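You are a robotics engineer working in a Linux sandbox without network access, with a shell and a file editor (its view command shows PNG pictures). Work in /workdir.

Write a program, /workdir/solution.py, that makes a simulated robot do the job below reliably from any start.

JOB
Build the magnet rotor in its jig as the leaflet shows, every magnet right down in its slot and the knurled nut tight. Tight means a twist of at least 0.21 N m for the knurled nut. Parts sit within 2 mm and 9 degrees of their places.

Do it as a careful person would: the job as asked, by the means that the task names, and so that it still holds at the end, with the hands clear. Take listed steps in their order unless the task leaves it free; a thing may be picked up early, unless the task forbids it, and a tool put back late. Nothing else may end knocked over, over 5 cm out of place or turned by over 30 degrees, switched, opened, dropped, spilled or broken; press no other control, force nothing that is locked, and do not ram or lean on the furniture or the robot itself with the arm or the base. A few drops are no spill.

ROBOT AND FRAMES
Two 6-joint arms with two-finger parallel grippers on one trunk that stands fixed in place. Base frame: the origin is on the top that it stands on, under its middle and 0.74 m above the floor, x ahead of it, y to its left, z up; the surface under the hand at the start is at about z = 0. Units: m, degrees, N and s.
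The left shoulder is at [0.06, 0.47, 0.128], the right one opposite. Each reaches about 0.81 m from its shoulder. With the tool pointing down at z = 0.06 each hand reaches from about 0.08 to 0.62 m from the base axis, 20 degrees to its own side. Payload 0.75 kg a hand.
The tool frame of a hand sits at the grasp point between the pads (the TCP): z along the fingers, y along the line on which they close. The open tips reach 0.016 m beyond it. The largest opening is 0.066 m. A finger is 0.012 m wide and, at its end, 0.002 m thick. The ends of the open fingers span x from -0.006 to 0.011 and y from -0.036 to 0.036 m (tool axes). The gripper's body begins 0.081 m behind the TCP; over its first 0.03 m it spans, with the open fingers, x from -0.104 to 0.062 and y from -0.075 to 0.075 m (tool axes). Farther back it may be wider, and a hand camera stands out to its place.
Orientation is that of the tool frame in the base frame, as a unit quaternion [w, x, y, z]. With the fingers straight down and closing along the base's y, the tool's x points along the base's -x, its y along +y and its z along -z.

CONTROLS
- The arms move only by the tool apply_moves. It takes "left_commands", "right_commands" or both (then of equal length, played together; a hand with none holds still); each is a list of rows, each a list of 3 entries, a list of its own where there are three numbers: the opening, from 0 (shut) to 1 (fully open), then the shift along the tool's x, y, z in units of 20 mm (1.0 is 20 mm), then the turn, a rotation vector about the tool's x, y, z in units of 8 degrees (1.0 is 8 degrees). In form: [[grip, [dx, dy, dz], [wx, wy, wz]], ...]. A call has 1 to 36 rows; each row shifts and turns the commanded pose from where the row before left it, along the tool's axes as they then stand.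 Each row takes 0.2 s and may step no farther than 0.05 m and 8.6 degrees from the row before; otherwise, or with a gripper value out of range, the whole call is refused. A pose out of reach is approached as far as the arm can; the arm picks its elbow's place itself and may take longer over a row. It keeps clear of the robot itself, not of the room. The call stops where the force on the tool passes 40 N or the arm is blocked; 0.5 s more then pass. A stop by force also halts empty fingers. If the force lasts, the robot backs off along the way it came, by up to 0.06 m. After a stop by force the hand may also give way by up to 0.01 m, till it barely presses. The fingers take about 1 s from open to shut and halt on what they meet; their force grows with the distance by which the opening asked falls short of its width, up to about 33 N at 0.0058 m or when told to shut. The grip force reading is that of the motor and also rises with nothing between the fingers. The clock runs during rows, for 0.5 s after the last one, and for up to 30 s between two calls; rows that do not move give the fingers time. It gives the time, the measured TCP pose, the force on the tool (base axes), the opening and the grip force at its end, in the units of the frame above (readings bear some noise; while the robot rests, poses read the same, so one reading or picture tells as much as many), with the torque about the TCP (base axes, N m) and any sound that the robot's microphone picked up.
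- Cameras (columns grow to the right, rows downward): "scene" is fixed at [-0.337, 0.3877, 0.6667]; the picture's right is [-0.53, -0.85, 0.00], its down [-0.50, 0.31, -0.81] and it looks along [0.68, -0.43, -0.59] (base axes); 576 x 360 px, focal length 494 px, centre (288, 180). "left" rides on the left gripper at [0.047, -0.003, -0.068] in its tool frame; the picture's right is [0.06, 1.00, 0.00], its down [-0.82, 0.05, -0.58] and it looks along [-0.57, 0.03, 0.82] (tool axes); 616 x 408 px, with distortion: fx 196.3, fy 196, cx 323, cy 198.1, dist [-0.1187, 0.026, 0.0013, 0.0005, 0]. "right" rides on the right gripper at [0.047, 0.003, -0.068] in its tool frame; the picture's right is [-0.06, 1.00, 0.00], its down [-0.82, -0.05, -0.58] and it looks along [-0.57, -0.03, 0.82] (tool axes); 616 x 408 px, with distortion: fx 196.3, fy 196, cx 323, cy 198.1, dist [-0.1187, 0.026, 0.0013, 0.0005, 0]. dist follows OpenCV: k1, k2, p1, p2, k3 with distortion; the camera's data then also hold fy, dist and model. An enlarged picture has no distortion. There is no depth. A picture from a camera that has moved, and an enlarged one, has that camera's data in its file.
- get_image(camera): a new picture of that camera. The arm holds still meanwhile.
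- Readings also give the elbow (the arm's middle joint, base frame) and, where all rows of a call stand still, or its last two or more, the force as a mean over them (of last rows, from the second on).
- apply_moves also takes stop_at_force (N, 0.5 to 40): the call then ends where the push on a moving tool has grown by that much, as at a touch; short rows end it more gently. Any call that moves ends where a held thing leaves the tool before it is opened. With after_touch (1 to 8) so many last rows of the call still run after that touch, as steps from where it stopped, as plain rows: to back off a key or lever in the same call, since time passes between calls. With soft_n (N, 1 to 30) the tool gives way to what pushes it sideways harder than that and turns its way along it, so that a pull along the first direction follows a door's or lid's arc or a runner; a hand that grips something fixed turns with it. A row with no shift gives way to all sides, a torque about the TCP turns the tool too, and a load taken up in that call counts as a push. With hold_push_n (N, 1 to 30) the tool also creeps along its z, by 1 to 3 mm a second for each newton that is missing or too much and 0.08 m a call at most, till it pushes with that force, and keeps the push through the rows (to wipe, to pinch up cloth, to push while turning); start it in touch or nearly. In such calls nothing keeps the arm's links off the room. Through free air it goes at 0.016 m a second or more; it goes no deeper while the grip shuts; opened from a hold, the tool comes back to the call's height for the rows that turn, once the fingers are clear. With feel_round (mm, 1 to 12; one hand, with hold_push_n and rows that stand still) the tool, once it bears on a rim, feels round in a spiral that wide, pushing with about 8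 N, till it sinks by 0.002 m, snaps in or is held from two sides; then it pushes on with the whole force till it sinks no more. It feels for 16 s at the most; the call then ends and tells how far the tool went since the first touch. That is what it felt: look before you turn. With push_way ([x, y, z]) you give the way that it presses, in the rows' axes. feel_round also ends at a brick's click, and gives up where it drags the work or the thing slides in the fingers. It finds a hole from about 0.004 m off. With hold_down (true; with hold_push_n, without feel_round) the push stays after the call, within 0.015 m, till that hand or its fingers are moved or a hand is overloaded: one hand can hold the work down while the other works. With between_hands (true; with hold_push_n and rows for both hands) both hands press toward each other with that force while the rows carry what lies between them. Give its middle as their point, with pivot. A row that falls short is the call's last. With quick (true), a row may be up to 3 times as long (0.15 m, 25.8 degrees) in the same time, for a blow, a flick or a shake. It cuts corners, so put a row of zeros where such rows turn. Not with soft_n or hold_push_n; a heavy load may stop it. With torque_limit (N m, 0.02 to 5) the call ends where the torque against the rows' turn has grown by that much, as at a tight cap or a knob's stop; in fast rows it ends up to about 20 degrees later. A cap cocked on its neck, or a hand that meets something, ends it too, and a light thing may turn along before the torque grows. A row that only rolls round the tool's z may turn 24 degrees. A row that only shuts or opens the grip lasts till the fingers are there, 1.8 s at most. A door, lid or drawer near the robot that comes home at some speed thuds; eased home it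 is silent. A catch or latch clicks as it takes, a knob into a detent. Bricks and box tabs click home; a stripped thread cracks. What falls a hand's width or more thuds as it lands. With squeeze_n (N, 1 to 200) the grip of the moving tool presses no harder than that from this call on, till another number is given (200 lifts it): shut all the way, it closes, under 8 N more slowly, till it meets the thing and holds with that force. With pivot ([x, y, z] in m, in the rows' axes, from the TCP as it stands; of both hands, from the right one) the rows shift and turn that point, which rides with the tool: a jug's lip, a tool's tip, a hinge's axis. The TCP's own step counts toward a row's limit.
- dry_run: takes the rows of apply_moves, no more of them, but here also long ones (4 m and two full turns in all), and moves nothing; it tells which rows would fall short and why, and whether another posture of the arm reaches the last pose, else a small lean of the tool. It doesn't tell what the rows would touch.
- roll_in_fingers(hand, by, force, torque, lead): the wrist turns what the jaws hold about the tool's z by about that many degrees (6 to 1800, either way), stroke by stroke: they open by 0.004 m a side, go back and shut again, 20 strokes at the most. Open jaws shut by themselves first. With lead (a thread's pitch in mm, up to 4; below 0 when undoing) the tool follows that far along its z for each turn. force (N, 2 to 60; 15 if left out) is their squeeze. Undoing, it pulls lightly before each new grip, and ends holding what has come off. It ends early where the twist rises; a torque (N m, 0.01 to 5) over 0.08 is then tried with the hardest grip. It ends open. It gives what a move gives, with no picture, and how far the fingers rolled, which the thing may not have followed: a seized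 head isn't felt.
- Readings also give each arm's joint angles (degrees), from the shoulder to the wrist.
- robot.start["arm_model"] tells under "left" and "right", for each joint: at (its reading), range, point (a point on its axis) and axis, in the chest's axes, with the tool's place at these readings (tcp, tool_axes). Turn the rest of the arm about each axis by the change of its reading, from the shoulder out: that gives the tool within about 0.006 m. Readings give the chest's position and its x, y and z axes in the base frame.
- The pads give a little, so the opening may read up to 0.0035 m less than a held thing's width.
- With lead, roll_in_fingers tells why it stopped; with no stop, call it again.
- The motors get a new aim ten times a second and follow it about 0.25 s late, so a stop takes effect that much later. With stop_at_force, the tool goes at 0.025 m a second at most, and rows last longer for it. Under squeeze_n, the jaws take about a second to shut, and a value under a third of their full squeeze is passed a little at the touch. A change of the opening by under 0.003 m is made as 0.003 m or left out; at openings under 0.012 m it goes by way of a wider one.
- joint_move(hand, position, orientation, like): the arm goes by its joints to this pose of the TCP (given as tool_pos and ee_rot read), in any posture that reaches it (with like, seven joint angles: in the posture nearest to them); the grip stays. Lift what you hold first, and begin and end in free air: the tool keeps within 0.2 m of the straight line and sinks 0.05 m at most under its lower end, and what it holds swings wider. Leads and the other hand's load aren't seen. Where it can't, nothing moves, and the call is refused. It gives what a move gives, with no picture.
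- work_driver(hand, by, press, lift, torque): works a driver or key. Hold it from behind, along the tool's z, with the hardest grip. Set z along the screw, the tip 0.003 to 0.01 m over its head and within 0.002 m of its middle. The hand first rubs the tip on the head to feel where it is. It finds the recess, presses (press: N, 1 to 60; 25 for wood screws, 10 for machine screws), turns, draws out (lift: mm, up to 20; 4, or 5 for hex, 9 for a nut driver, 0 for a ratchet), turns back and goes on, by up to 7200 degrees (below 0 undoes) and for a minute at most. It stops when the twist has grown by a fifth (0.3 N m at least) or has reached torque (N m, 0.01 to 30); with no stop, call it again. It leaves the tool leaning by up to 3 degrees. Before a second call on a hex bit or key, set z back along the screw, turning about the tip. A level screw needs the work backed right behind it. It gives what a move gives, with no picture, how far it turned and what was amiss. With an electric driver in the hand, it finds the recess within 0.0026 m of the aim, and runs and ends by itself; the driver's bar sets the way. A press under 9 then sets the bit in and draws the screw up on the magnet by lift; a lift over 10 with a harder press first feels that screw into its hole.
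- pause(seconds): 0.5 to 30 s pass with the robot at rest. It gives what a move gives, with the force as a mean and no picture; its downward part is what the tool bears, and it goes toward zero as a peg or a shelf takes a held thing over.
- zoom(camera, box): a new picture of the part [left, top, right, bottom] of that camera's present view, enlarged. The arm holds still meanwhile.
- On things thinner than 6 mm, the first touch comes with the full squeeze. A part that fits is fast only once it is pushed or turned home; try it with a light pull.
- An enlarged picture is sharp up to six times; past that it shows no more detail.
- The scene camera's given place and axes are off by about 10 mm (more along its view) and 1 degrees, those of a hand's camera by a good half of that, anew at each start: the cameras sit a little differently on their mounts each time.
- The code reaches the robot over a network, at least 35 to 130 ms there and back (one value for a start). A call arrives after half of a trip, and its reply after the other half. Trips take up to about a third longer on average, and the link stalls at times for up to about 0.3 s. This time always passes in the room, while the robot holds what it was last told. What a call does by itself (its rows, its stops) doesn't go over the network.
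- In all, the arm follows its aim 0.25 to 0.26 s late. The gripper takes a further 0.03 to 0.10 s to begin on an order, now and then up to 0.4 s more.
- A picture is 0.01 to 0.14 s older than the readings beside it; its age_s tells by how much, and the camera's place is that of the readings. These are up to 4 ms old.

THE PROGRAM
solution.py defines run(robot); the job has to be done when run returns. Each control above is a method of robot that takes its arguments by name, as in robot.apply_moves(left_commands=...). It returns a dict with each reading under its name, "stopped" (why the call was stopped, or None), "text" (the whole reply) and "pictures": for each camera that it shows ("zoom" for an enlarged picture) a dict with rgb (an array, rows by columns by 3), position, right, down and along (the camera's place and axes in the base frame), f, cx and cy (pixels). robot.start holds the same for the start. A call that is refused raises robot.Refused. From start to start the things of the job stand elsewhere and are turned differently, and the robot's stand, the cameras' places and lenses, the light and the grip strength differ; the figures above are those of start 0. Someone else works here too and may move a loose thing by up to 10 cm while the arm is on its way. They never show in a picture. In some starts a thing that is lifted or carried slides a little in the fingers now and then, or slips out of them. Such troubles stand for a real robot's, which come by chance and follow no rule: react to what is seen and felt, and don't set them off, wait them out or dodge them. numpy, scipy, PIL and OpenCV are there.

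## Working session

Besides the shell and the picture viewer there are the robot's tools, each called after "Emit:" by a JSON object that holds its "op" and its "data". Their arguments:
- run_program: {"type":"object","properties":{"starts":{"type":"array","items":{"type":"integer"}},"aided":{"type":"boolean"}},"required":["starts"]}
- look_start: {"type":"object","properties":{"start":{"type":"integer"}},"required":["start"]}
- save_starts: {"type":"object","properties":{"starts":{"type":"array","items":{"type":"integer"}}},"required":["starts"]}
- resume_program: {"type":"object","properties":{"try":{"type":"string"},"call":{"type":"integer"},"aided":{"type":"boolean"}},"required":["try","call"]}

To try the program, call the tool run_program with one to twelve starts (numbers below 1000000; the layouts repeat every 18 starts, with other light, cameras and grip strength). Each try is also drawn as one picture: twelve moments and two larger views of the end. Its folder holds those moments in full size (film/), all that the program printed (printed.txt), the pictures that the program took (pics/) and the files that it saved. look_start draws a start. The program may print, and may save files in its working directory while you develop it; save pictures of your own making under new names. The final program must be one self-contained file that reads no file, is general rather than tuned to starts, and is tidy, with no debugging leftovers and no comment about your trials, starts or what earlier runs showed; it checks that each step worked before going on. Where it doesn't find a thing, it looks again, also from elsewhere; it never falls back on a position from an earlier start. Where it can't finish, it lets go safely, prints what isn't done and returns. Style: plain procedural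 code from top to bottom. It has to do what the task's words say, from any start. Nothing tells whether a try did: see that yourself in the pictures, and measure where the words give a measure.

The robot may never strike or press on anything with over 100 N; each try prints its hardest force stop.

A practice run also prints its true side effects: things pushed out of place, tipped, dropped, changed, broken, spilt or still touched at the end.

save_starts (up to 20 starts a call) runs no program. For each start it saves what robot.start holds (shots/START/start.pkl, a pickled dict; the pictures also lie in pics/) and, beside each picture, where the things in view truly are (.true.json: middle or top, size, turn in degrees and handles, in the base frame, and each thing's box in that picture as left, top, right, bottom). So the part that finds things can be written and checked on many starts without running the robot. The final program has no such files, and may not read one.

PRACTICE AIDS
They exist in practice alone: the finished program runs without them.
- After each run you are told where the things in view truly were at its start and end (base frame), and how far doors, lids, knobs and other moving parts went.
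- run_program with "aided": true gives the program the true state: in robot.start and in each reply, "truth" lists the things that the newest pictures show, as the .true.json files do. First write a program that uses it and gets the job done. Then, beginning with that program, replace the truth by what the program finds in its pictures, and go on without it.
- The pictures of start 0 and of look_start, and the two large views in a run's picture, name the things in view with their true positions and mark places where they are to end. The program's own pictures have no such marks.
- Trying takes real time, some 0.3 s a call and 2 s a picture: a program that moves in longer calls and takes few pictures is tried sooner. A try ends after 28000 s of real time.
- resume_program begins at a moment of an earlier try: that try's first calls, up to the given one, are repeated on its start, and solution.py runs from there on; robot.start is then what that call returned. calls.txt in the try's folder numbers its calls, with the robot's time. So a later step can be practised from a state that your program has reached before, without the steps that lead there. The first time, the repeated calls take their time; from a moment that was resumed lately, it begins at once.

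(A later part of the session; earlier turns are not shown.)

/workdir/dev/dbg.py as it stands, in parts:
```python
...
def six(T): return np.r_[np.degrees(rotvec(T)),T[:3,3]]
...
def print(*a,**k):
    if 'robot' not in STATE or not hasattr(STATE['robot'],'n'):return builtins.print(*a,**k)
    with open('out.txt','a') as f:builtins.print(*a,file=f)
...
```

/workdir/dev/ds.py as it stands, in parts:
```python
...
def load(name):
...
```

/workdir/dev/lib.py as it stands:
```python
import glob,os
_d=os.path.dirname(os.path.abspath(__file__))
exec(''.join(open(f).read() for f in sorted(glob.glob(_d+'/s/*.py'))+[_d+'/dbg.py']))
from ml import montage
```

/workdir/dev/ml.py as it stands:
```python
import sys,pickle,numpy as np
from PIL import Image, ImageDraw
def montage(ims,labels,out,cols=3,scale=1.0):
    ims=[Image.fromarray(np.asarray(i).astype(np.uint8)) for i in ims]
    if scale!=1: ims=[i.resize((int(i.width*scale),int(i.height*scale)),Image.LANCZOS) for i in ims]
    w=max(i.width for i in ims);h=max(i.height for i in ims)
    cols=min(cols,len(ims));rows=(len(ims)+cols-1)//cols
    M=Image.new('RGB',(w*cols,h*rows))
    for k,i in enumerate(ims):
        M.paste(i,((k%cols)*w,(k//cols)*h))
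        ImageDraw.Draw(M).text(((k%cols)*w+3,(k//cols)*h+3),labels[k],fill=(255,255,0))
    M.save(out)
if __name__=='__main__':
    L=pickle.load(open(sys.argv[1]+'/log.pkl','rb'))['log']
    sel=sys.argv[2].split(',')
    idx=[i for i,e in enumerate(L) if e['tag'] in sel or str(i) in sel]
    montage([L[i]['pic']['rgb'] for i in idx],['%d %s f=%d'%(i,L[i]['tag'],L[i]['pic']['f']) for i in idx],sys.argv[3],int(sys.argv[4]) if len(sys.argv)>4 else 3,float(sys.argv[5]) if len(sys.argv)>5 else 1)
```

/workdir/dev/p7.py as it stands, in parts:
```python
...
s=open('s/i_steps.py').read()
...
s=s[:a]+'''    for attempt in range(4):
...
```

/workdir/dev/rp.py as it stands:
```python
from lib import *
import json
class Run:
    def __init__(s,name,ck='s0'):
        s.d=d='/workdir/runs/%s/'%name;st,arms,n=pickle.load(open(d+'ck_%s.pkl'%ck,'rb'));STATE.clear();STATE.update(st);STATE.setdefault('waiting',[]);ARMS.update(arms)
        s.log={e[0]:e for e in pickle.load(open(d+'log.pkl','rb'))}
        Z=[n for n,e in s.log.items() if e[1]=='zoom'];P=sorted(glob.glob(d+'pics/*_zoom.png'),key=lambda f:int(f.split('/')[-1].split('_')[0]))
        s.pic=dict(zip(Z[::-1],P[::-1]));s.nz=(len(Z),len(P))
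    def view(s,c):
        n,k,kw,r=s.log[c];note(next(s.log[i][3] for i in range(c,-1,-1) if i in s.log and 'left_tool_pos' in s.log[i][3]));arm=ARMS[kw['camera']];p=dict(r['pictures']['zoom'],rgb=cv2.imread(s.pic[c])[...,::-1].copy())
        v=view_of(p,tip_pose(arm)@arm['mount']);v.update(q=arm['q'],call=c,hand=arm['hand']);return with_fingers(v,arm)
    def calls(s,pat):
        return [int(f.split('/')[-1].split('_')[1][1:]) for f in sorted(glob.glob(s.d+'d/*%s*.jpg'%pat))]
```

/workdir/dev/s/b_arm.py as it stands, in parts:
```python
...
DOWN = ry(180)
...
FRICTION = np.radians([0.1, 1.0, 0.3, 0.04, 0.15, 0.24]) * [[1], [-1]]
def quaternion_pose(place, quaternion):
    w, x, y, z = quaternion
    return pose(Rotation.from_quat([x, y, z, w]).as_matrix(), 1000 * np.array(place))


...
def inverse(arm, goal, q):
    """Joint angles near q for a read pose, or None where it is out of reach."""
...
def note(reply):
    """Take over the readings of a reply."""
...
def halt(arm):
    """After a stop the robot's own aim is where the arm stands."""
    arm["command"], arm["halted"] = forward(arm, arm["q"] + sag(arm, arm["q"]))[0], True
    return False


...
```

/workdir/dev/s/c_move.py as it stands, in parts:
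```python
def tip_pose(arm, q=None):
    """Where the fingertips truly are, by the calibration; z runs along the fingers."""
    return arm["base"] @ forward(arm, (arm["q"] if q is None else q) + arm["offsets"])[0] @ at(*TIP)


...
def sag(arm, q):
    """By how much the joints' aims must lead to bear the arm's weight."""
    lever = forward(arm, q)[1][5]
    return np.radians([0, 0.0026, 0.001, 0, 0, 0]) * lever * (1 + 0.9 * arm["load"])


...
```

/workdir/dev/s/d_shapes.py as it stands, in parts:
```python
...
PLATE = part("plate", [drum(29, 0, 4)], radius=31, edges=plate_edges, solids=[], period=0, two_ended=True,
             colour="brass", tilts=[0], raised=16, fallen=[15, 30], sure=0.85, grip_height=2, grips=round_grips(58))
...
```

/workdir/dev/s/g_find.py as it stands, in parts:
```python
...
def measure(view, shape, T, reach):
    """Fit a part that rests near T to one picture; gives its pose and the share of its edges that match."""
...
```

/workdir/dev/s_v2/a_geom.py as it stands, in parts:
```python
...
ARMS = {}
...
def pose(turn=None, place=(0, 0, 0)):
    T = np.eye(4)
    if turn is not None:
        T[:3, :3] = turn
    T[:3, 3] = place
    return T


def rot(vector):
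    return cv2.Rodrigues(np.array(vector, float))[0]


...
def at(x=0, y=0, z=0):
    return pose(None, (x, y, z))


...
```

View /workdir/runs/052_start239/film.png

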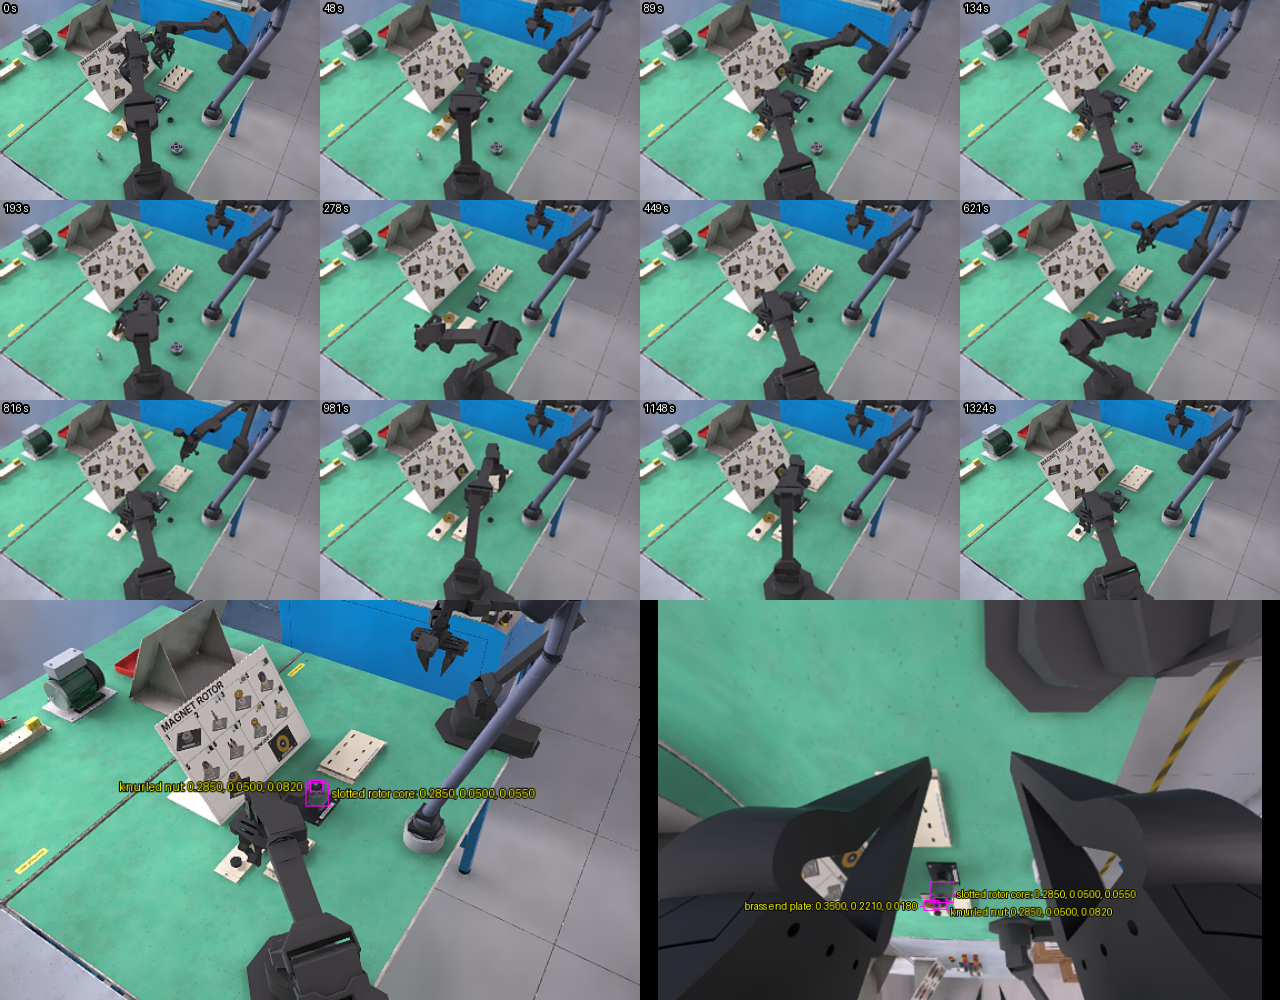

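```bash
cd /workdir/dev; grep -h "on jig" ../runs/05[12]_start*/out.txt | cut -d' ' -f3-9 | sort | awk '{print $3,$5,$7}' | tr '\n' ';'; echo; ls ../runs/052_start239/d | awk -F_ '{n=substr($2,2)+0; if(n>=515&&n<=545)print}'; cat md.py; cat > t39.py <<'EOF'
from rp import *
import sys
R=Run(sys.argv[1],sys.argv[2]);a,b=int(sys.argv[3]),int(sys.argv[4]);hand=sys.argv[5]
for n in range(a,b+1):
    _,k,kw,r=R.log[n]
    if 'left_tool_pos' in r:
        note(r);arm=ARMS[hand];T=tip_pose(arm)
        print(n,k,len(kw.get(hand+'_commands',[])),six(T@DOWN),'q',np.degrees(arm['q']),'w%.1f'%arm['width'],r[hand+'_ft_force'],(r.get('stopped') or '')[:50])
    else: print(n,k,kw)
EOF
python t39.py 052_start239 s5 518 534 left
```

```text
core 0.10 0.17;core 0.11 0.25;core 0.88 0.94;core 0.88 0.96;core 0.89 0.65;core 0.91 0.67;core 0.91 0.94;core 0.91 0.96;core 0.94 0.86;core 0.95 0.92;core 0.96 0.89;core 0.96 0.89;nut 0.06 0.09;nut 0.06 0.09;nut 0.06 0.09;nut 0.07 0.10;nut 0.85 0.56;nut 0.90 0.73;nut 0.91 0.76;nut 0.93 0.46;nut 0.94 0.80;nut 0.96 0.74;nut 0.97 0.74;nut 0.98 0.73;nut 0.99 0.77;nut 1.00 0.50;nut 1.01 0.87;nut 1.05 0.70;nut 1.07 0.78;nut 1.08 0.67;nut 1.09 0.55;nut 1.11 0.68;nut 1.11 0.74;nut 1.13 0.78;nut 1.15 0.65;plate 0.64 0.54;plate 1.13 0.65;plate 1.13 0.66;plate 1.13 0.83;plate 1.15 0.68;plate 1.15 0.68;plate 1.15 0.70;plate 1.15 0.77;plate 1.15 0.80;plate 1.15 0.89;plate 1.16 0.71;plate 1.16 0.76;plate 1.16 0.78;plate 1.17 0.62;plate 1.17 0.63;plate 1.17 0.64;plate 1.17 0.67;plate 1.17 0.74;plate 1.19 0.82;plate 1.19 0.84;shaft 0.46 0.81;shaft 0.48 0.86;shaft 0.50 0.81;shaft 0.57 0.79;shaft 0.58 0.80;shaft 0.58 0.87;shaft 0.60 0.79;shaft 0.61 0.67;shaft 0.63 0.76;shaft 0.63 0.88;
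134_c520_plate.jpg
135_c520_plate.jpg
136_c524_plate.jpg
137_c526_plate.jpg
138_c540_plate_onjig.jpg
139_c540_plate_onjig.jpg
140_c544_nut.jpg
141_c544_nut.jpg
import sys,glob,re,cv2
from ml import montage
d,sel=sys.argv[1:3];fs=sorted(glob.glob('/workdir/runs/%s/d/*.jpg'%d))
if re.match(r'^[\d,:-]+$',sel):
    idx=set()
    for p in sel.split(','):
        a=p.split(':');idx|=set(range(int(a[0]),int(a[-1])+1))
    fs=[f for f in fs if int(f.split('/')[-1].split('_')[0]) in idx]
else:fs=[f for f in fs if re.search(sel,f.split('/')[-1])]
n=len(fs);cols=int(sys.argv[3]) if len(sys.argv)>3 else 4;sc=float(sys.argv[4]) if len(sys.argv)>4 else .6
montage([cv2.imread(f)[...,::-1] for f in fs],['']*n,'/workdir/m1.png',cols,sc);print(n)
518 apply_moves 1 [ -5.29 -59.13 127.19 299.50 142.28 128.70] q [ 69.34  30.86  74.27 -33.12 109.90 -154.00] w66.0 [0.4, 2.6, -3.1] 
519 apply_moves 26 [  9.78 -55.15 -126.31 307.08 289.87 136.26] q [ 17.94 -30.32 145.23  46.78  38.79 -146.74] w66.0 [5.9, -1.7, 1.8] 
520 zoom {'camera': 'left', 'box': [261, 58, 352, 152]}
521 apply_moves 1 [  9.79 -55.14 -126.22 306.79 290.21 135.86] q [ 17.90 -30.39 145.36  46.84  38.74 -146.77] w66.0 [4.4, -1.9, 0.3] 
522 apply_moves 18 [  1.50   1.37 -88.95 348.39 219.64 126.97] q [ 41.15   7.53  97.01  -0.91  78.68 -46.50] w66.0 [-6.6, 6.2, -2.6] 
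523 apply_moves 6 [  1.34   1.38 -88.34 349.92 221.69  53.66] q [ 40.67  12.46 105.16  -0.90  65.62 -46.03] w66.0 [0.9, -1.0, 3.2] 
524 zoom {'camera': 'left', 'box': [246, 60, 418, 236]}
525 apply_moves 4 [  1.25   1.42 -88.76 351.26 222.68  29.75] q [ 40.38  14.76 106.98  -0.88  61.52 -46.65] w66.0 [0.7, -1.0, 2.7] 
526 zoom {'camera': 'left', 'box': [270, 102, 399, 231]}
527 apply_moves 3 [  1.12   0.86 -88.83 353.19 220.52  24.97] q [ 40.36  15.39 107.08  -0.74  60.29 -46.80] w66.0 [-0.4, 0.4, 3.3] 
528 apply_moves 4 [  1.09   0.59 -88.84 351.62 221.95  15.58] q [ 40.33  15.88 108.45  -0.72  58.18 -46.80] w66.0 [1.4, 0.0, 3.3] 
529 apply_moves 4 [  0.52   1.10 -88.89 350.51 220.98   9.51] q [ 40.27  16.79 108.44  -0.14  57.77 -47.23] w66.0 [-3.7, 2.2, 2.4] 
530 apply_moves 5 [  0.76   0.23 -89.06 352.02 218.57  25.99] q [ 40.49  15.02 107.41  -0.32  59.79 -47.11] w66.0 [-0.1, 0.3, -4.8] 
531 apply_moves 4 [  0.68   0.23 -89.01 354.28 218.02  18.58] q [ 40.29  16.10 107.41  -0.25  58.70 -47.28] w66.0 [-0.6, 0.9, 3.5] 
532 apply_moves 4 [  0.66   0.99 -89.41 350.68 220.97   9.24] q [ 40.32  16.78 108.53  -0.28  57.59 -47.61] w66.0 [1.1, -1.5, 3.9] 
533 apply_moves 8 [  0.87   0.71 -89.30 351.87 217.88  55.67] q [ 40.66  12.56 104.55  -0.40  65.52 -47.23] w66.0 [-0.2, 0.9, -4.8] 
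534 apply_moves 1 [  0.91   0.66 -89.33 351.99 217.67  56.08] q [ 40.69  12.53 104.51  -0.43  65.55 -47.21] w66.0 [0.5, 0.3, -4.7] 
```

```bash
cd /workdir/dev; sed -n '/===== the nut/,/===== tightening/p' ../runs/052_start242/out.txt | cut -c1-220; sed -n '/===== the nut/,/===== tightening/p' ../runs/052_start234/out.txt | cut -c1-220
```

```text
[529 923s] ===== the nut cpu 108
[529 923s] candidates nut 0.96(265,339,4 t0) 0.82(564,-130,13 t40) 0.56(455,670,11 t60) 0.55(441,668,16 t60) 0.52(528,50,13 t20)
[533 958s] confirm nut [266.19 339.06   9.21] tilt 180 score 1.15 share 0.51
[533 958s] turning place 15.045270999257317 [  0.00   0.00 120.00  90.00 160.00   0.00]
[533 958s] plan nut left False cost 37.6 w 29.6 [-31.30  31.30  85.99 266.19 337.13   4.21] [ 51.78 -29.89 111.03  88.36 162.85  12.65]
[544 982s] shut [ -0.25   0.01  -0.12] w 28.7
     0.84/0.80
[550 1001s] in hand nut 0.74 [ -0.56   2.71   0.50  -1.04   0.19   2.44]
     2:0.2,0.2,-0.9 -2:-0.5,-0.4,-0.1 -4:-0.5,-0.4,2.4
[562 1019s] confirm nut [ 90.07 158.56  13.64] tilt 87 score 0.85 share 0.59
[562 1019s] turning place 15.045270999257317 [  0.00   0.00 120.00  90.00 160.00   0.00]
[562 1019s] plan nut left False cost 12.2 w 29.6 [-35.17  30.50 119.03  89.18 159.40  12.52] [ 51.78 -29.89 111.03  88.85 161.99   8.67]
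Trying again: the hand didn't get to the nut
     z 54.0
[570 1038s] on jig nut score 0.07 share 0.10 [  0.42   2.01  -0.00   0.69   1.32  53.73]
[574 1046s] confirm nut [ 90.56 158.60  14.59] tilt 90 score 0.81 share 0.61
[574 1046s] turning place 15.045270999257317 [  0.00   0.00 120.00  90.00 160.00   0.00]
[574 1046s] plan nut left False cost 20.3 w 29.6 [-41.74  25.10 115.34  89.98 159.49  12.35] [ 51.78 -29.89 111.03  88.85 161.99   8.67]
Trying again: the hand didn't get to the nut
     z 55.5
[582 1065s] on jig nut score 0.06 share 0.09 [ -0.29  -1.57   0.00   1.82   1.03  55.65]
[586 1074s] confirm nut [ 90.14 158.28  13.65] tilt 90 score 0.82 share 0.55
[586 1074s] turning place 15.045270999257317 [  0.00   0.00 120.00  90.00 160.00   0.00]
[586 1074s] plan nut left False cost 24.4 w 29.6 [-44.04  20.62 113.99  89.71 159.25  12.41] [ 51.78 -29.89 111.03  88.85 161.99   8.67]
[597 1094s] shut [  0.37  -0.12   0.12] w 28.7
     0.75/0.70
[602 1104s] in hand nut 0.52 [ -0.01   2.16  -1.11   0.45  -0.20  -0.53]
     2:-0.9,1.5,-1.7 -2:-0.5,0.3,1.7 -4:-0.6,0.3,3.9
[614 1122s] confirm nut [ 87.85 162.54   7.29] tilt 0 score 1.10 share 0.75
[614 1122s] plan nut left True cost 0.0 w 29.6 [  0.00  -0.00  30.00  87.85 162.54   7.60] [  0.00  -0.00  45.46 285.40  51.95  91.00]
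[626 1150s] shut [  0.08   0.35  -0.21] w 28.7
     0.89/0.84
[631 1158s] in hand nut 0.67 [ -0.07   0.72   0.00   0.16   0.01  -0.03]
     aim 0.2,0.0 7:-0.6,-0.2,-1.0 2:-0.0,-0.5,2.2 -1:-0.2,-1.0,2.7
[637 1166s] peck ok
     z -0.5
[644 1180s] on jig nut score 1.15 share 0.65 [  0.49  -0.58  -0.00   0.13   0.17  -0.62]
CHECKPOINT s7 call 644 t 1180.0
[644 1180s] ===== tightening the nut cpu 165
[539 895s] ===== the nut cpu 103
[539 895s] candidates nut 0.93(261,311,7 t0) 0.87(530,-162,15 t40) 0.57(516,-197,13 t20) 0.56(370,665,14 t60) 0.55(346,-241,16 t60)
[543 932s] confirm nut [261.15 312.62  10.87] tilt 180 score 1.08 share 0.56
[543 932s] turning place 11.61845037247987 [  0.00   0.00 120.00  90.00 160.00   0.00]
[543 932s] plan nut left False cost 36.5 w 29.6 [-31.30  31.30  85.99 261.15 310.69   4.21] [ 51.78 -29.89 111.03  88.36 162.85  12.65]
[557 959s] shut [ -0.33  -0.40  -2.87] w 28.5
     0.83/0.78
[563 978s] in hand nut 0.68 [ -0.06   2.25  -0.57  -0.61   0.16  -1.47]
     2:-0.5,-0.2,-2.0 -2:-0.4,0.3,0.1 -4:-0.3,0.0,2.5
[575 996s] confirm nut [ 82.55 154.92  14.84] tilt 88 score 0.87 share 0.61
[575 996s] turning place 11.61845037247987 [  0.00   0.00 120.00  90.00 160.00   0.00]
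[575 996s] plan nut left False cost 10.5 w 29.6 [-15.00 -48.99 -58.76  82.44 155.77  12.85] [-41.59  24.01 114.27  90.96 158.33   8.30]
[587 1022s] shut [  0.26  -1.91  -0.17] w 28.1
     1.05/1.00
[592 1034s] in hand nut 0.62 [  0.03  -0.04  -0.87   0.33   0.05   0.37]
     2:-0.2,-0.4,0.4 -2:-1.7,-0.8,1.1 -4:-1.7,-0.8,3.6
[603 1053s] confirm nut [ 87.22 160.05   7.69] tilt 0 score 1.12 share 0.75
[603 1053s] plan nut left True cost 0.0 w 29.6 [  0.00  -0.01  30.00  87.22 160.05   7.60] [ -0.00  -0.00 -59.18 280.41  49.18  91.00]
[615 1077s] shut [  0.90   0.49   0.02] w 28.5
     0.90/0.85
[620 1087s] in hand nut 0.67 [ -0.28  -0.27  -0.36  -0.64   0.02  -0.35]
     aim -0.9,-0.8 aim 0.2,0.5 7:0.5,-0.2,1.0 2:0.0,-0.8,0.8 -1:-0.2,-0.7,2.9
[629 1098s] peck ok
     z 0.0
[636 1108s] on jig nut score 1.07 share 0.78 [ -0.57   0.21   0.00   0.16  -0.77  -0.43]
CHECKPOINT s7 call 636 t 1108.2
[636 1108s] ===== tightening the nut cpu 149
```

```bash
cd /workdir/dev; cat > t40.py <<'EOF'
from lib import *
import sys
for d in sorted(glob.glob('/workdir/runs/05[12]_start*')):
    for ck in ('s1','s3','s5','s6','s8'):
        f=d+'/ck_%s.pkl'%ck
        if os.path.exists(f):
            st,arms,n=pickle.load(open(f,'rb'))
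            print(d[-12:],ck,*[np.degrees(arms[h]['lead']-FRICTION)[i] for h in arms for i in (0,1)])
EOF
python t40.py | sed 's/  */ /g'; python t39.py 052_start242 s6 562 566 left;  python t39.py 052_start242 s6 574 577 left
```

```text
051_start217 s1 [ 0.02 -0.09 0.17 0.33 -0.34 -0.37] [ 0.03 -0.16 0.17 0.16 -0.30 -0.11] [ 0.00 0.00 0.00 0.00 0.00 0.00] [ 0.00 0.00 0.00 0.00 0.00 0.00]
051_start217 s3 [ 0.16 0.06 -0.02 0.13 -0.04 -0.21] [ 0.03 -0.24 -0.07 -0.42 0.09 0.13] [ 0.00 0.00 0.00 0.00 0.00 0.00] [ 0.00 0.00 0.00 0.00 0.00 0.00]
051_start217 s5 [ 0.16 0.06 -0.02 0.13 -0.04 -0.21] [ 0.03 -0.24 -0.07 -0.42 0.09 0.13] [ 0.00 0.16 0.10 0.23 -0.07 -0.08] [ -0.00 -0.14 -0.23 -0.11 -0.22 -0.09]
051_start217 s6 [ 0.03 -0.02 -0.10 0.24 0.14 -0.12] [ -0.07 -0.45 -0.10 0.02 0.04 -0.09] [ 0.00 0.16 0.10 0.23 -0.07 -0.08] [ -0.00 -0.14 -0.23 -0.11 -0.22 -0.09]
051_start217 s8 [ 0.03 -0.12 -0.25 0.22 0.11 -0.09] [ 0.00 -0.28 -0.09 -0.18 0.15 -0.07] [ 0.00 0.16 0.10 0.23 -0.07 -0.08] [ -0.00 -0.14 -0.23 -0.11 -0.22 -0.09]
051_start219 s1 [ 0.05 -0.14 0.19 0.21 0.00 0.26] [ 0.00 0.00 -0.10 -0.19 -0.27 0.10] [ 0.00 0.00 0.00 0.00 0.00 0.00] [ 0.00 0.00 0.00 0.00 0.00 0.00]
051_start219 s3 [ 0.20 0.17 -0.13 0.17 0.09 -0.01] [ 0.00 -0.21 -0.26 -0.32 0.22 0.10] [ 0.00 0.00 0.00 0.00 0.00 0.00] [ 0.00 0.00 0.00 0.00 0.00 0.00]
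051_start219 s5 [ 0.20 0.17 -0.13 0.17 0.09 -0.01] [ 0.00 -0.21 -0.26 -0.32 0.22 0.10] [ 0.02 0.10 0.22 0.43 -0.03 0.32] [ -0.03 0.05 -0.45 -0.22 -0.27 -0.05]
051_start219 s6 [ 0.20 0.12 -0.32 0.24 0.09 -0.01] [ 0.00 -0.21 -0.26 -0.32 0.14 0.06] [ 0.02 0.10 0.22 0.43 -0.03 0.32] [ -0.03 0.05 -0.45 -0.22 -0.27 -0.05]
051_start219 s8 [ 0.16 0.03 -0.05 0.25 -0.04 -0.01] [ -0.01 -0.29 -0.08 -0.07 0.13 -0.72] [ 0.02 0.10 0.22 0.43 -0.03 0.32] [ -0.03 0.05 -0.45 -0.22 -0.27 -0.05]
051_start220 s1 [ 0.00 0.04 0.17 0.42 0.06 0.08] [ -0.30 -0.33 -0.38 -0.10 -0.24 -0.20] [ 0.00 0.00 0.00 0.00 0.00 0.00] [ 0.00 0.00 0.00 0.00 0.00 0.00]
051_start220 s3 [ -0.07 0.05 0.19 0.42 0.22 -0.22] [ -0.30 -0.54 -0.37 -0.03 0.05 -0.14] [ 0.00 0.00 0.00 0.00 0.00 0.00] [ 0.00 0.00 0.00 0.00 0.00 0.00]
051_start220 s5 [ -0.07 0.05 0.19 0.42 0.22 -0.22] [ -0.30 -0.54 -0.37 -0.03 0.05 -0.14] [ -0.17 0.12 0.10 0.25 0.28 -0.24] [ -0.19 -0.04 -0.24 0.08 -0.02 0.05]
051_start220 s6 [ -0.10 0.01 -0.04 0.42 0.22 -0.44] [ -0.31 -0.54 -0.37 -0.40 0.06 -0.12] [ -0.17 0.12 0.10 0.25 0.28 -0.24] [ -0.19 -0.04 -0.24 0.08 -0.02 0.05]
051_start222 s1 [ 0.00 -0.08 -0.02 0.00 0.00 -0.03] [ -0.08 0.00 0.00 0.00 0.10 0.04] [ 0.00 0.00 0.00 0.00 0.00 0.00] [ 0.00 0.00 0.00 0.00 0.00 0.00]
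051_start222 s3 [ 0.00 -0.08 0.11 0.09 -0.07 -0.03] [ -0.15 -0.29 0.08 0.04 -0.04 -0.30] [ 0.00 0.00 0.00 0.00 0.00 0.00] [ 0.00 0.00 0.00 0.00 0.00 0.00]
051_start222 s5 [ 0.00 -0.08 0.11 0.09 -0.07 -0.03] [ -0.15 -0.29 0.08 0.04 -0.04 -0.30] [ 0.11 0.21 -0.12 0.13 -0.21 -0.24] [ -0.02 -0.30 -0.06 -0.08 0.03 0.06]
051_start222 s6 [ 0.00 -0.22 -0.01 0.09 -0.07 -0.03] [ -0.15 -0.29 0.08 -0.03 -0.08 -0.30] [ 0.11 0.21 -0.12 0.13 -0.21 -0.24] [ -0.02 -0.30 -0.06 -0.08 0.03 0.06]
051_start222 s8 [ 0.02 -0.11 0.07 -0.08 -0.02 -0.17] [ -0.17 -0.15 -0.11 -0.01 0.02 -0.39] [ 0.11 0.21 -0.12 0.13 -0.21 -0.24] [ -0.02 -0.30 -0.06 -0.08 0.03 0.06]
052_start220 s1 [ 0.00 0.18 -0.08 0.09 0.02 0.07] [ 0.06 -0.20 -0.52 -0.17 0.20 0.15] [ 0.00 0.00 0.00 0.00 0.00 0.00] [ 0.00 0.00 0.00 0.00 0.00 0.00]
052_start220 s3 [ 0.00 0.17 -0.05 0.10 0.02 -0.01] [ -0.08 -0.20 -0.52 0.04 0.15 0.20] [ 0.00 0.00 0.00 0.00 0.00 0.00] [ 0.00 0.00 0.00 0.00 0.00 0.00]
052_start220 s5 [ 0.00 0.17 -0.05 0.10 0.02 -0.01] [ -0.08 -0.20 -0.52 0.04 0.15 0.20] [ 0.27 0.26 0.13 0.24 -0.12 -0.02] [ -0.03 -0.36 -0.00 -0.13 -0.22 0.22]
052_start220 s6 [ 0.00 -0.32 0.57 0.35 0.07 -0.01] [ -0.33 -0.42 -0.27 0.04 -0.32 -0.48] [ 0.27 0.26 0.13 0.24 -0.12 -0.02] [ -0.03 -0.36 -0.00 -0.13 -0.22 0.22]
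052_start220 s8 [ 0.04 -0.05 0.49 0.53 0.07 0.00] [ -0.26 -0.42 -0.31 -0.02 -0.23 -0.50] [ 0.27 0.26 0.13 0.24 -0.12 -0.02] [ -0.03 -0.36 -0.00 -0.13 -0.22 0.22]
052_start234 s1 [ 0.02 0.01 -0.09 0.13 -0.06 -0.01] [ -0.08 -0.11 -0.14 0.00 0.01 0.12] [ 0.00 0.00 0.00 0.00 0.00 0.00] [ 0.00 0.00 0.00 0.00 0.00 0.00]
052_start234 s3 [ 0.03 0.12 -0.08 0.11 -0.06 -0.15] [ -0.08 -0.11 -0.14 -0.07 0.05 0.03] [ 0.00 0.00 0.00 0.00 0.00 0.00] [ 0.00 0.00 0.00 0.00 0.00 0.00]
052_start234 s5 [ 0.03 0.12 -0.08 0.11 -0.06 -0.15] [ -0.08 -0.11 -0.14 -0.07 0.05 0.03] [ 0.09 0.29 0.19 0.05 -0.26 -0.11] [ -0.13 -0.34 -0.10 0.01 -0.26 0.32]
052_start234 s6 [ 0.03 0.06 -0.17 0.08 -0.21 -0.05] [ -0.08 -0.27 -0.03 -0.07 0.03 0.05] [ 0.09 0.29 0.19 0.05 -0.26 -0.11] [ -0.13 -0.34 -0.10 0.01 -0.26 0.32]
052_start234 s8 [ -0.05 0.10 -0.04 0.15 0.02 -0.16] [ -0.10 -0.03 -0.48 -0.13 0.00 0.14] [ 0.09 0.29 0.19 0.05 -0.26 -0.11] [ -0.13 -0.34 -0.10 0.01 -0.26 0.32]
052_start236 s1 [ -0.01 -0.17 0.08 0.00 0.03 0.08] [ 0.00 -0.05 -0.37 0.02 -0.10 0.04] [ 0.00 0.00 0.00 0.00 0.00 0.00] [ 0.00 0.00 0.00 0.00 0.00 0.00]
052_start236 s3 [ -0.01 -0.01 0.02 0.39 -0.11 -0.25] [ -0.11 -0.32 -0.02 -0.05 0.01 -0.02] [ 0.00 0.00 0.00 0.00 0.00 0.00] [ 0.00 0.00 0.00 0.00 0.00 0.00]
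052_start236 s5 [ -0.01 -0.01 0.02 0.39 -0.11 -0.25] [ -0.11 -0.32 -0.02 -0.05 0.01 -0.02] [ 0.05 0.20 -0.14 0.30 0.01 -0.08] [ -0.09 -0.38 -0.26 -0.23 -0.06 -0.16]
052_start236 s6 [ 0.03 -0.17 0.13 0.39 -0.11 -0.20] [ -0.11 -0.32 -0.02 -0.09 -0.33 -0.02] [ 0.05 0.20 -0.14 0.30 0.01 -0.08] [ -0.09 -0.38 -0.26 -0.23 -0.06 -0.16]
052_start236 s8 [ 0.07 -0.30 -0.11 0.05 0.11 -0.15] [ -0.11 -0.32 -0.25 -0.24 0.12 -0.15] [ 0.05 0.20 -0.14 0.30 0.01 -0.08] [ -0.09 -0.38 -0.26 -0.23 -0.06 -0.16]
052_start239 s1 [ 0.00 -0.02 -0.09 0.18 -0.01 -0.06] [ -0.17 -0.25 -0.16 -0.20 -0.09 0.17] [ 0.00 0.00 0.00 0.00 0.00 0.00] [ 0.00 0.00 0.00 0.00 0.00 0.00]
052_start239 s3 [ 0.06 0.09 -0.15 0.13 -0.01 -0.02] [ -0.17 -0.25 -0.16 -0.20 0.04 0.17] [ 0.00 0.00 0.00 0.00 0.00 0.00] [ 0.00 0.00 0.00 0.00 0.00 0.00]
052_start239 s5 [ 0.06 0.09 -0.15 0.13 -0.01 -0.02] [ -0.17 -0.25 -0.16 -0.20 0.04 0.17] [ -0.10 0.22 -0.30 0.27 -0.22 -0.16] [ -0.14 -0.21 -0.11 -0.26 0.22 -0.11]
052_start239 s6 [ 0.06 -0.30 -0.61 0.80 0.22 -0.02] [ -0.27 -0.20 -0.80 -0.20 0.40 -0.80] [ -0.10 0.22 -0.30 0.27 -0.22 -0.16] [ -0.14 -0.21 -0.11 -0.26 0.22 -0.11]
052_start239 s8 [ -0.15 -0.11 -0.15 0.80 0.49 -0.16] [ -0.39 -0.80 -0.80 -0.22 0.06 -0.80] [ -0.10 0.22 -0.30 0.27 -0.22 -0.16] [ -0.14 -0.21 -0.11 -0.26 0.22 -0.11]
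052_start241 s1 [ 0.00 -0.17 0.16 0.17 0.00 0.03] [ -0.09 0.00 0.00 -0.31 -0.35 0.15] [ 0.00 0.00 0.00 0.00 0.00 0.00] [ 0.00 0.00 0.00 0.00 0.00 0.00]
052_start241 s3 [ 0.00 0.14 -0.09 0.27 -0.15 -0.05] [ 0.07 0.09 -0.07 -0.16 0.19 -0.00] [ 0.00 0.00 0.00 0.00 0.00 0.00] [ 0.00 0.00 0.00 0.00 0.00 0.00]
052_start241 s5 [ 0.00 0.14 -0.09 0.27 -0.15 -0.05] [ 0.07 0.09 -0.07 -0.16 0.19 -0.00] [ -0.00 0.12 0.11 0.34 -0.19 -0.23] [ -0.07 -0.33 -0.06 0.02 -0.24 0.15]
052_start241 s6 [ -0.02 -0.12 0.13 0.64 0.08 -0.47] [ 0.07 -0.14 -0.24 0.01 -0.18 -0.34] [ -0.00 0.12 0.11 0.34 -0.19 -0.23] [ -0.07 -0.33 -0.06 0.02 -0.24 0.15]
052_start241 s8 [ 0.15 -0.33 0.16 0.53 -0.31 -0.80] [ -0.24 -0.36 0.06 0.04 -0.12 -0.50] [ -0.00 0.12 0.11 0.34 -0.19 -0.23] [ -0.07 -0.33 -0.06 0.02 -0.24 0.15]
052_start242 s1 [ -0.01 0.04 -0.02 0.17 -0.03 -0.02] [ 0.00 -0.27 -0.04 0.06 -0.03 0.10] [ 0.00 0.00 0.00 0.00 0.00 0.00] [ 0.00 0.00 0.00 0.00 0.00 0.00]
052_start242 s3 [ -0.04 0.05 0.08 0.17 -0.03 0.06] [ 0.00 -0.27 -0.04 -0.03 -0.12 0.06] [ 0.00 0.00 0.00 0.00 0.00 0.00] [ 0.00 0.00 0.00 0.00 0.00 0.00]
052_start242 s5 [ -0.04 0.05 0.08 0.17 -0.03 0.06] [ 0.00 -0.27 -0.04 -0.03 -0.12 0.06] [ 0.07 0.04 -0.00 0.16 -0.30 -0.06] [ -0.23 -0.41 0.08 -0.10 -0.11 0.22]
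052_start242 s6 [ -0.04 0.07 0.04 0.17 -0.03 0.06] [ 0.00 -0.27 -0.19 -0.03 -0.12 0.01] [ 0.07 0.04 -0.00 0.16 -0.30 -0.06] [ -0.23 -0.41 0.08 -0.10 -0.11 0.22]
052_start242 s8 [ 0.13 0.25 0.21 0.39 0.20 -0.11] [ -0.00 -0.27 -0.32 -0.03 0.09 -0.52] [ 0.07 0.04 -0.00 0.16 -0.30 -0.06] [ -0.23 -0.41 0.08 -0.10 -0.11 0.22]
562 zoom {'camera': 'left', 'box': [306, 73, 372, 143]}
563 apply_moves 1 [-35.00 -35.12  84.73  -5.71 166.26 133.64] q [125.96   7.56 107.88 -34.32  93.00 -137.01] w43.7 [-3.4, -4.1, -1.5] 
564 apply_moves 13 [-34.90  31.54 119.73  77.38 188.22 137.32] q [101.42 -35.44 145.44 -29.98  39.33 -114.49] w43.7 [-2.1, -4.8, -0.3] 
565 apply_moves 1 [-35.15  31.58 119.58  77.80 188.00 137.59] q [101.45 -35.47 145.50 -30.32  39.26 -114.33] w55.6 [-0.9, -2.1, 1.5] 
566 apply_moves 0 [-35.15  31.53 119.59  77.80 188.02 137.48] q [101.47 -35.44 145.49 -30.33  39.29 -114.31] w55.6 [0.7, -1.5, 1.2] 
574 zoom {'camera': 'left', 'box': [307, 69, 375, 140]}
575 apply_moves 1 [-34.67 -36.93  83.84  -4.53 166.91 130.47] q [125.88   8.61 107.67 -34.41  93.70 -137.70] w43.7 [-0.7, 0.5, -0.1] 
576 apply_moves 13 [-41.96  25.92 115.46  76.16 186.48 138.06] q [108.66 -32.65 144.88 -41.61  45.18 -105.18] w43.7 [-3.2, -6.5, 0.6] 
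577 apply_moves 1 [-42.24  26.12 115.49  76.41 186.04 138.63] q [108.74 -32.66 144.91 -42.02  45.16 -104.71] w55.6 [0.4, -0.3, 2.2] 
```

```bash
cd /workdir/dev; cat > t41.py <<'EOF'
from rp import *
R=Run('052_start239','s5');T=at(352.18,215.94,16)
for c,reach in ((524,22),(526,3)):
    v=R.view(c);T,sh=measure(v,PLATE,T,reach);print(c,six(T),sh,'cam',v['camera'][:3,3])
EOF
python t41.py; python md.py 052_start239 134:139 3 0.7; grep -h "plan plate\|shut" ../runs/052_start2{34,36,41,42,20}/out.txt | grep -A1 "plan plate" | cut -c1-150
```

```text
524 [ -0.00   0.00  -0.00 354.03 215.91  14.51] 0.7613636363636364 cam [341.69 263.09 146.74]
526 [  0.00   0.00  -0.00 353.70 215.78  14.66] 0.6818181818181818 cam [343.48 264.21 122.81]
6
[147 279s] plan plate left True cost 3.5 w 58.0 [ -0.01  -0.01 -90.00 344.99 306.81  15.01] [ -0.00  -0.00 -89.18 280.41  49.18  34.50]
[159 306s] shut [  0.10  -0.51   0.18] w 56.9
--
[505 846s] plan plate left True cost 1.0 w 58.0 [ -0.00   0.00 -90.00 344.16 220.50  15.00] [ -0.00  -0.00 -74.18 280.41  49.18  68.50]
[516 864s] shut [  0.36  -0.26   0.75] w 56.9
--
[145 281s] plan plate left True cost 4.3 w 58.0 [ -0.01  -0.01 -90.00 300.68 358.20  15.01] [ -0.00  -0.00 -74.96 236.37  99.76  34.50]
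[157 312s] shut [ -0.15  -0.52  -0.29] w 57.1
--
[527 945s] plan plate left True cost 1.0 w 58.0 [ -0.01  -0.00 -90.00 301.44 270.49  15.00] [ -0.00  -0.00 -74.96 236.37  99.76  68.50]
[538 964s] shut [ -0.24   0.21   0.78] w 57.1
--
[141 267s] plan plate left True cost 6.3 w 58.0 [ 16.35 -21.30  73.73 296.94 222.35  15.28] [-19.55 -19.64 -88.19 232.09  48.78  34.78]
[153 294s] shut [ -0.32  -0.82  -0.10] w 57.0
--
[517 901s] plan plate left True cost 1.0 w 58.0 [ -0.00  -0.01 -90.00 296.72 308.88  15.00] [ -0.00  -0.00 -179.74 232.08  50.05  68.50]
[528 921s] shut [  0.13  -0.64  -0.20] w 57.3
--
[150 282s] plan plate left True cost 4.0 w 58.0 [ -0.01  -0.00 -90.00 349.85 222.58  15.00] [ -0.00  -0.00 -89.54 285.40  51.95  34.50]
[162 310s] shut [ -0.54   0.53   0.09] w 57.4
--
[498 871s] plan plate left True cost 1.0 w 58.0 [ -0.00  -0.01 -90.00 349.44 310.33  15.00] [ -0.00  -0.00 -74.54 285.40  51.95  68.50]
[509 891s] shut [  0.64  -0.17  -0.13] w 57.4
--
[153 305s] plan plate left True cost 4.3 w 58.0 [  0.00  -0.00  90.00 250.54 308.12  15.00] [ -0.00  -0.00 -90.14 185.29  49.56  34.50]
[165 330s] shut [  0.51  -0.03  -0.03] w 57.3
--
[600 1055s] plan plate left True cost 8.6 w 58.0 [  0.00  -0.00  90.00 250.34 220.53  15.00] [ -0.00  -0.00  -0.14 185.29  49.56  68.50]
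[612 1079s] shut [  0.09  -0.12  -0.25] w 57.3
```

View /workdir/m1.png

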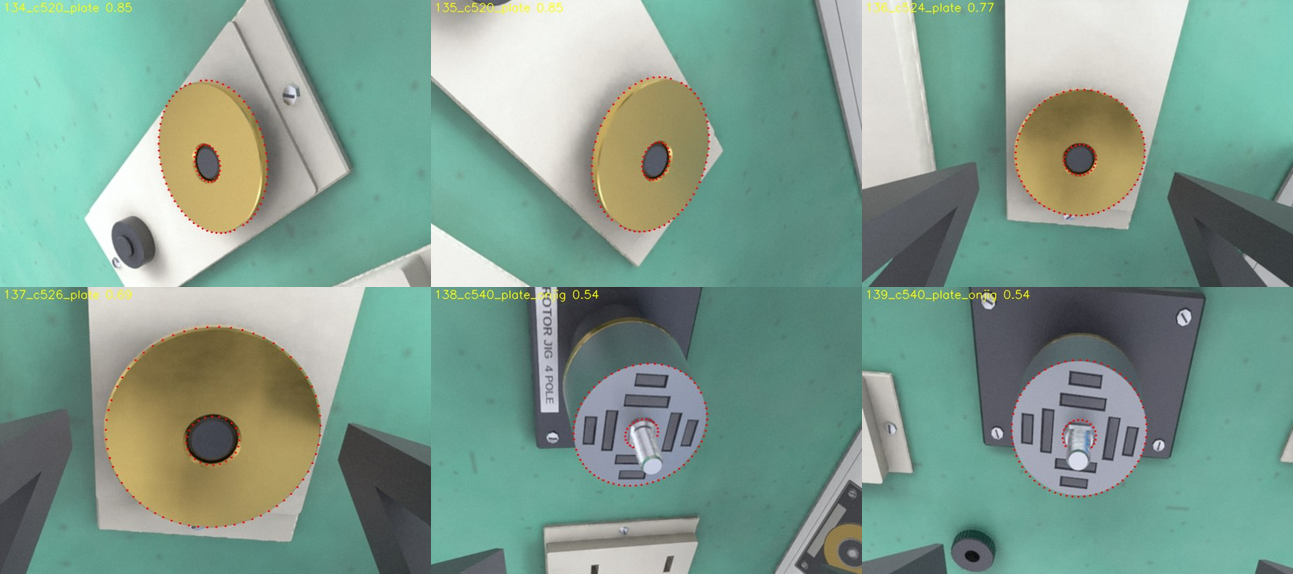

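```bash
cd /workdir/dev; cat > t42.py <<'EOF'
from rp import *
import sys
R=Run(sys.argv[1],sys.argv[2]);a,b=int(sys.argv[3]),int(sys.argv[4]);hand=sys.argv[5];arm=ARMS[hand]
C=arm['command']
n0=pickle.load(open(R.d+'ck_%s.pkl'%sys.argv[2],'rb'))[2]
for n in range(n0+1,b+1):
    _,k,kw,r=R.log[n]
    if 'left_tool_pos' not in r: continue
    note(r);rows=kw.get(hand+'_commands')
    if k=='joint_move' and kw['hand']==hand: C=quaternion_pose(kw['position'],kw['orientation'])
    elif rows:
        for g,s,w in rows:C=C@pose(rot(np.radians(8*np.array(w))),20*np.array(s))
        if r['stopped']:halt(arm);C=arm['command']
    else: continue
    qc=inverse(arm,C,arm['q'])
    if n>=a:print(n,k[:5],len(rows or []),'q',np.degrees(arm['q']),'cmd-q',None if qc is None else np.degrees(qc-arm['q']-sag(arm,arm['q'])),(C-arm['read'])[:3,3],(r.get('stopped') or '')[:50])
EOF
python t42.py 052_start239 s4 370 540 left; sed -n '515,523p' ../runs/052_start239/calls.txt | cut -c1-300
```

```text
380 apply 26 q [ 39.74 -43.94 127.23  -0.32  97.79 -48.53] cmd-q [ -3.56  -0.24   0.02   1.00  -0.42  -3.90] [  3.91   2.78   2.73] 
383 apply 25 q [108.64 -21.29 140.30 -73.11  64.11 -71.89] cmd-q [ -0.62  -1.99   0.76  -1.02  -1.00  -0.36] [  2.94   1.81  11.21] 
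419 apply 26 q [ 39.86 -44.08 127.37  -0.33  97.56 -47.98] cmd-q [ -3.69  -0.08  -0.13   1.01  -0.18  -4.47] [  3.93   3.06   3.17] 
422 apply 25 q [108.76 -20.58 140.04 -72.86  64.38 -71.48] cmd-q [ -0.72  -2.68   1.03  -1.31  -1.25  -0.72] [  3.58   2.68  13.35] 
454 apply 26 q [ 40.86 -43.96 127.32  -0.71  97.67 -47.00] cmd-q [ -4.73  -0.19  -0.08   1.41  -0.30  -5.49] [  4.58   3.78   3.14] 
457 apply 25 q [108.85 -20.69 139.97 -72.80  64.60 -71.56] cmd-q [ -0.80  -2.59   1.10  -1.33  -1.45  -0.67] [  3.63   2.47  12.37] 
495 apply 26 q [ 41.56 -44.24 127.60  -0.86  97.70 -46.09] cmd-q [ -5.42   0.05  -0.35   1.55  -0.33  -6.36] [  6.21   3.76   3.95] 
498 apply 25 q [115.88 -26.92 130.35 -59.80  76.27 -86.90] cmd-q [ -0.22  -3.25   1.05  -1.15  -0.97  -1.10] [  5.02   5.62  14.34] 
516 apply 18 q [ 69.37  30.83  74.96 -33.08 108.16 -154.01] cmd-q [ -0.30  -0.24  -1.08  -0.18  -0.02  -1.48] [  3.77  -2.82  13.12] 
518 apply 1 q [ 69.34  30.86  74.27 -33.12 109.90 -154.00] cmd-q [ -0.04  -1.90  -1.01  -0.50  -0.06  -1.17] [  2.70  -2.44  24.52] 
519 apply 26 q [ 17.94 -30.32 145.23  46.78  38.79 -146.74] cmd-q [ -2.05   1.00  -0.79   3.76   1.92  -4.08] [  6.14  -1.29  10.77] 
521 apply 1 q [ 17.90 -30.39 145.36  46.84  38.74 -146.77] cmd-q [ -2.00   1.07  -0.92   3.69   1.97  -4.06] [  6.44  -1.59  11.17] 
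522 apply 18 q [ 41.15   7.53  97.01  -0.91  78.68 -46.50] cmd-q [ -0.59   0.87  -1.82   1.21   0.52  -1.93] [  5.87  -5.42  11.18] 
523 apply 6 q [ 40.67  12.46 105.16  -0.90  65.62 -46.03] cmd-q [ -0.53   0.67  -0.68   1.56  -0.10  -2.60] [  3.72  -5.06   6.30] 
525 apply 4 q [ 40.38  14.76 106.98  -0.88  61.52 -46.65] cmd-q [ -0.44   0.69  -0.85   1.56   0.02  -2.18] [  4.22  -6.04   6.68] 
527 apply 3 q [ 40.36  15.39 107.08  -0.74  60.29 -46.80] cmd-q [ -0.45   0.64  -0.94   1.64  -0.03  -2.23] [  4.86  -6.62   7.47] 
528 apply 4 q [ 40.33  15.88 108.45  -0.72  58.18 -46.80] cmd-q [ -0.43   0.91  -1.30   1.89   0.53  -2.51] [  4.40  -7.31   7.10] 
529 apply 4 q [ 40.27  16.79 108.44  -0.14  57.77 -47.23] cmd-q [ -0.30   0.70  -1.47   1.50   0.13  -2.29] [  6.87  -8.95   9.14] 
530 apply 5 q [ 40.49  15.02 107.41  -0.32  59.79 -47.11] cmd-q [ -0.38  -1.15  -1.71   1.69   0.64  -2.66] [  7.95 -10.07  23.30] 
531 apply 4 q [ 40.29  16.10 107.41  -0.25  58.70 -47.28] cmd-q [ -0.40   0.74  -1.29   1.59   0.24  -2.52] [  5.75  -7.56   8.42] 
532 apply 4 q [ 40.32  16.78 108.53  -0.28  57.59 -47.61] cmd-q [ -0.27   0.62  -0.95   1.60   0.31  -2.18] [  3.64  -6.91   7.49] 
533 apply 8 q [ 40.66  12.56 104.55  -0.40  65.52 -47.23] cmd-q [ -0.63  -1.39  -1.51   1.73   0.35  -2.53] [  7.34  -7.91  24.43] 
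534 apply 1 q [ 40.69  12.53 104.51  -0.43  65.55 -47.21] cmd-q [ -0.66  -1.36  -1.46   1.77   0.33  -2.56] [  7.24  -7.71  24.03] 
535 apply 4 q [ 41.33   7.11  96.41  -1.11  79.26 -46.34] cmd-q [ -0.68  -0.85  -2.03   1.52   0.73  -2.19] [  4.72  -5.00  23.93] 
537 apply 10 q [ 62.40  -6.60 107.15  -2.22  52.38 -24.21] cmd-q [ -1.07  -1.78   0.05   2.24  -0.37  -2.83] [  0.44   2.31  23.13] 
539 apply 19 q [ 53.50  41.72  30.40  13.67 118.41 -120.52] cmd-q [ -0.60   1.98  -4.73   1.56   2.37  -0.65] [  1.75   0.28  17.79] 
515 909.9 s apply_moves
516 914.2 s apply_moves
517 914.3 s zoom
518 915.1 s apply_moves
519 920.9 s apply_moves
520 920.9 s zoom
521 924.9 s apply_moves
522 929.1 s apply_moves
523 930.9 s apply_moves
```

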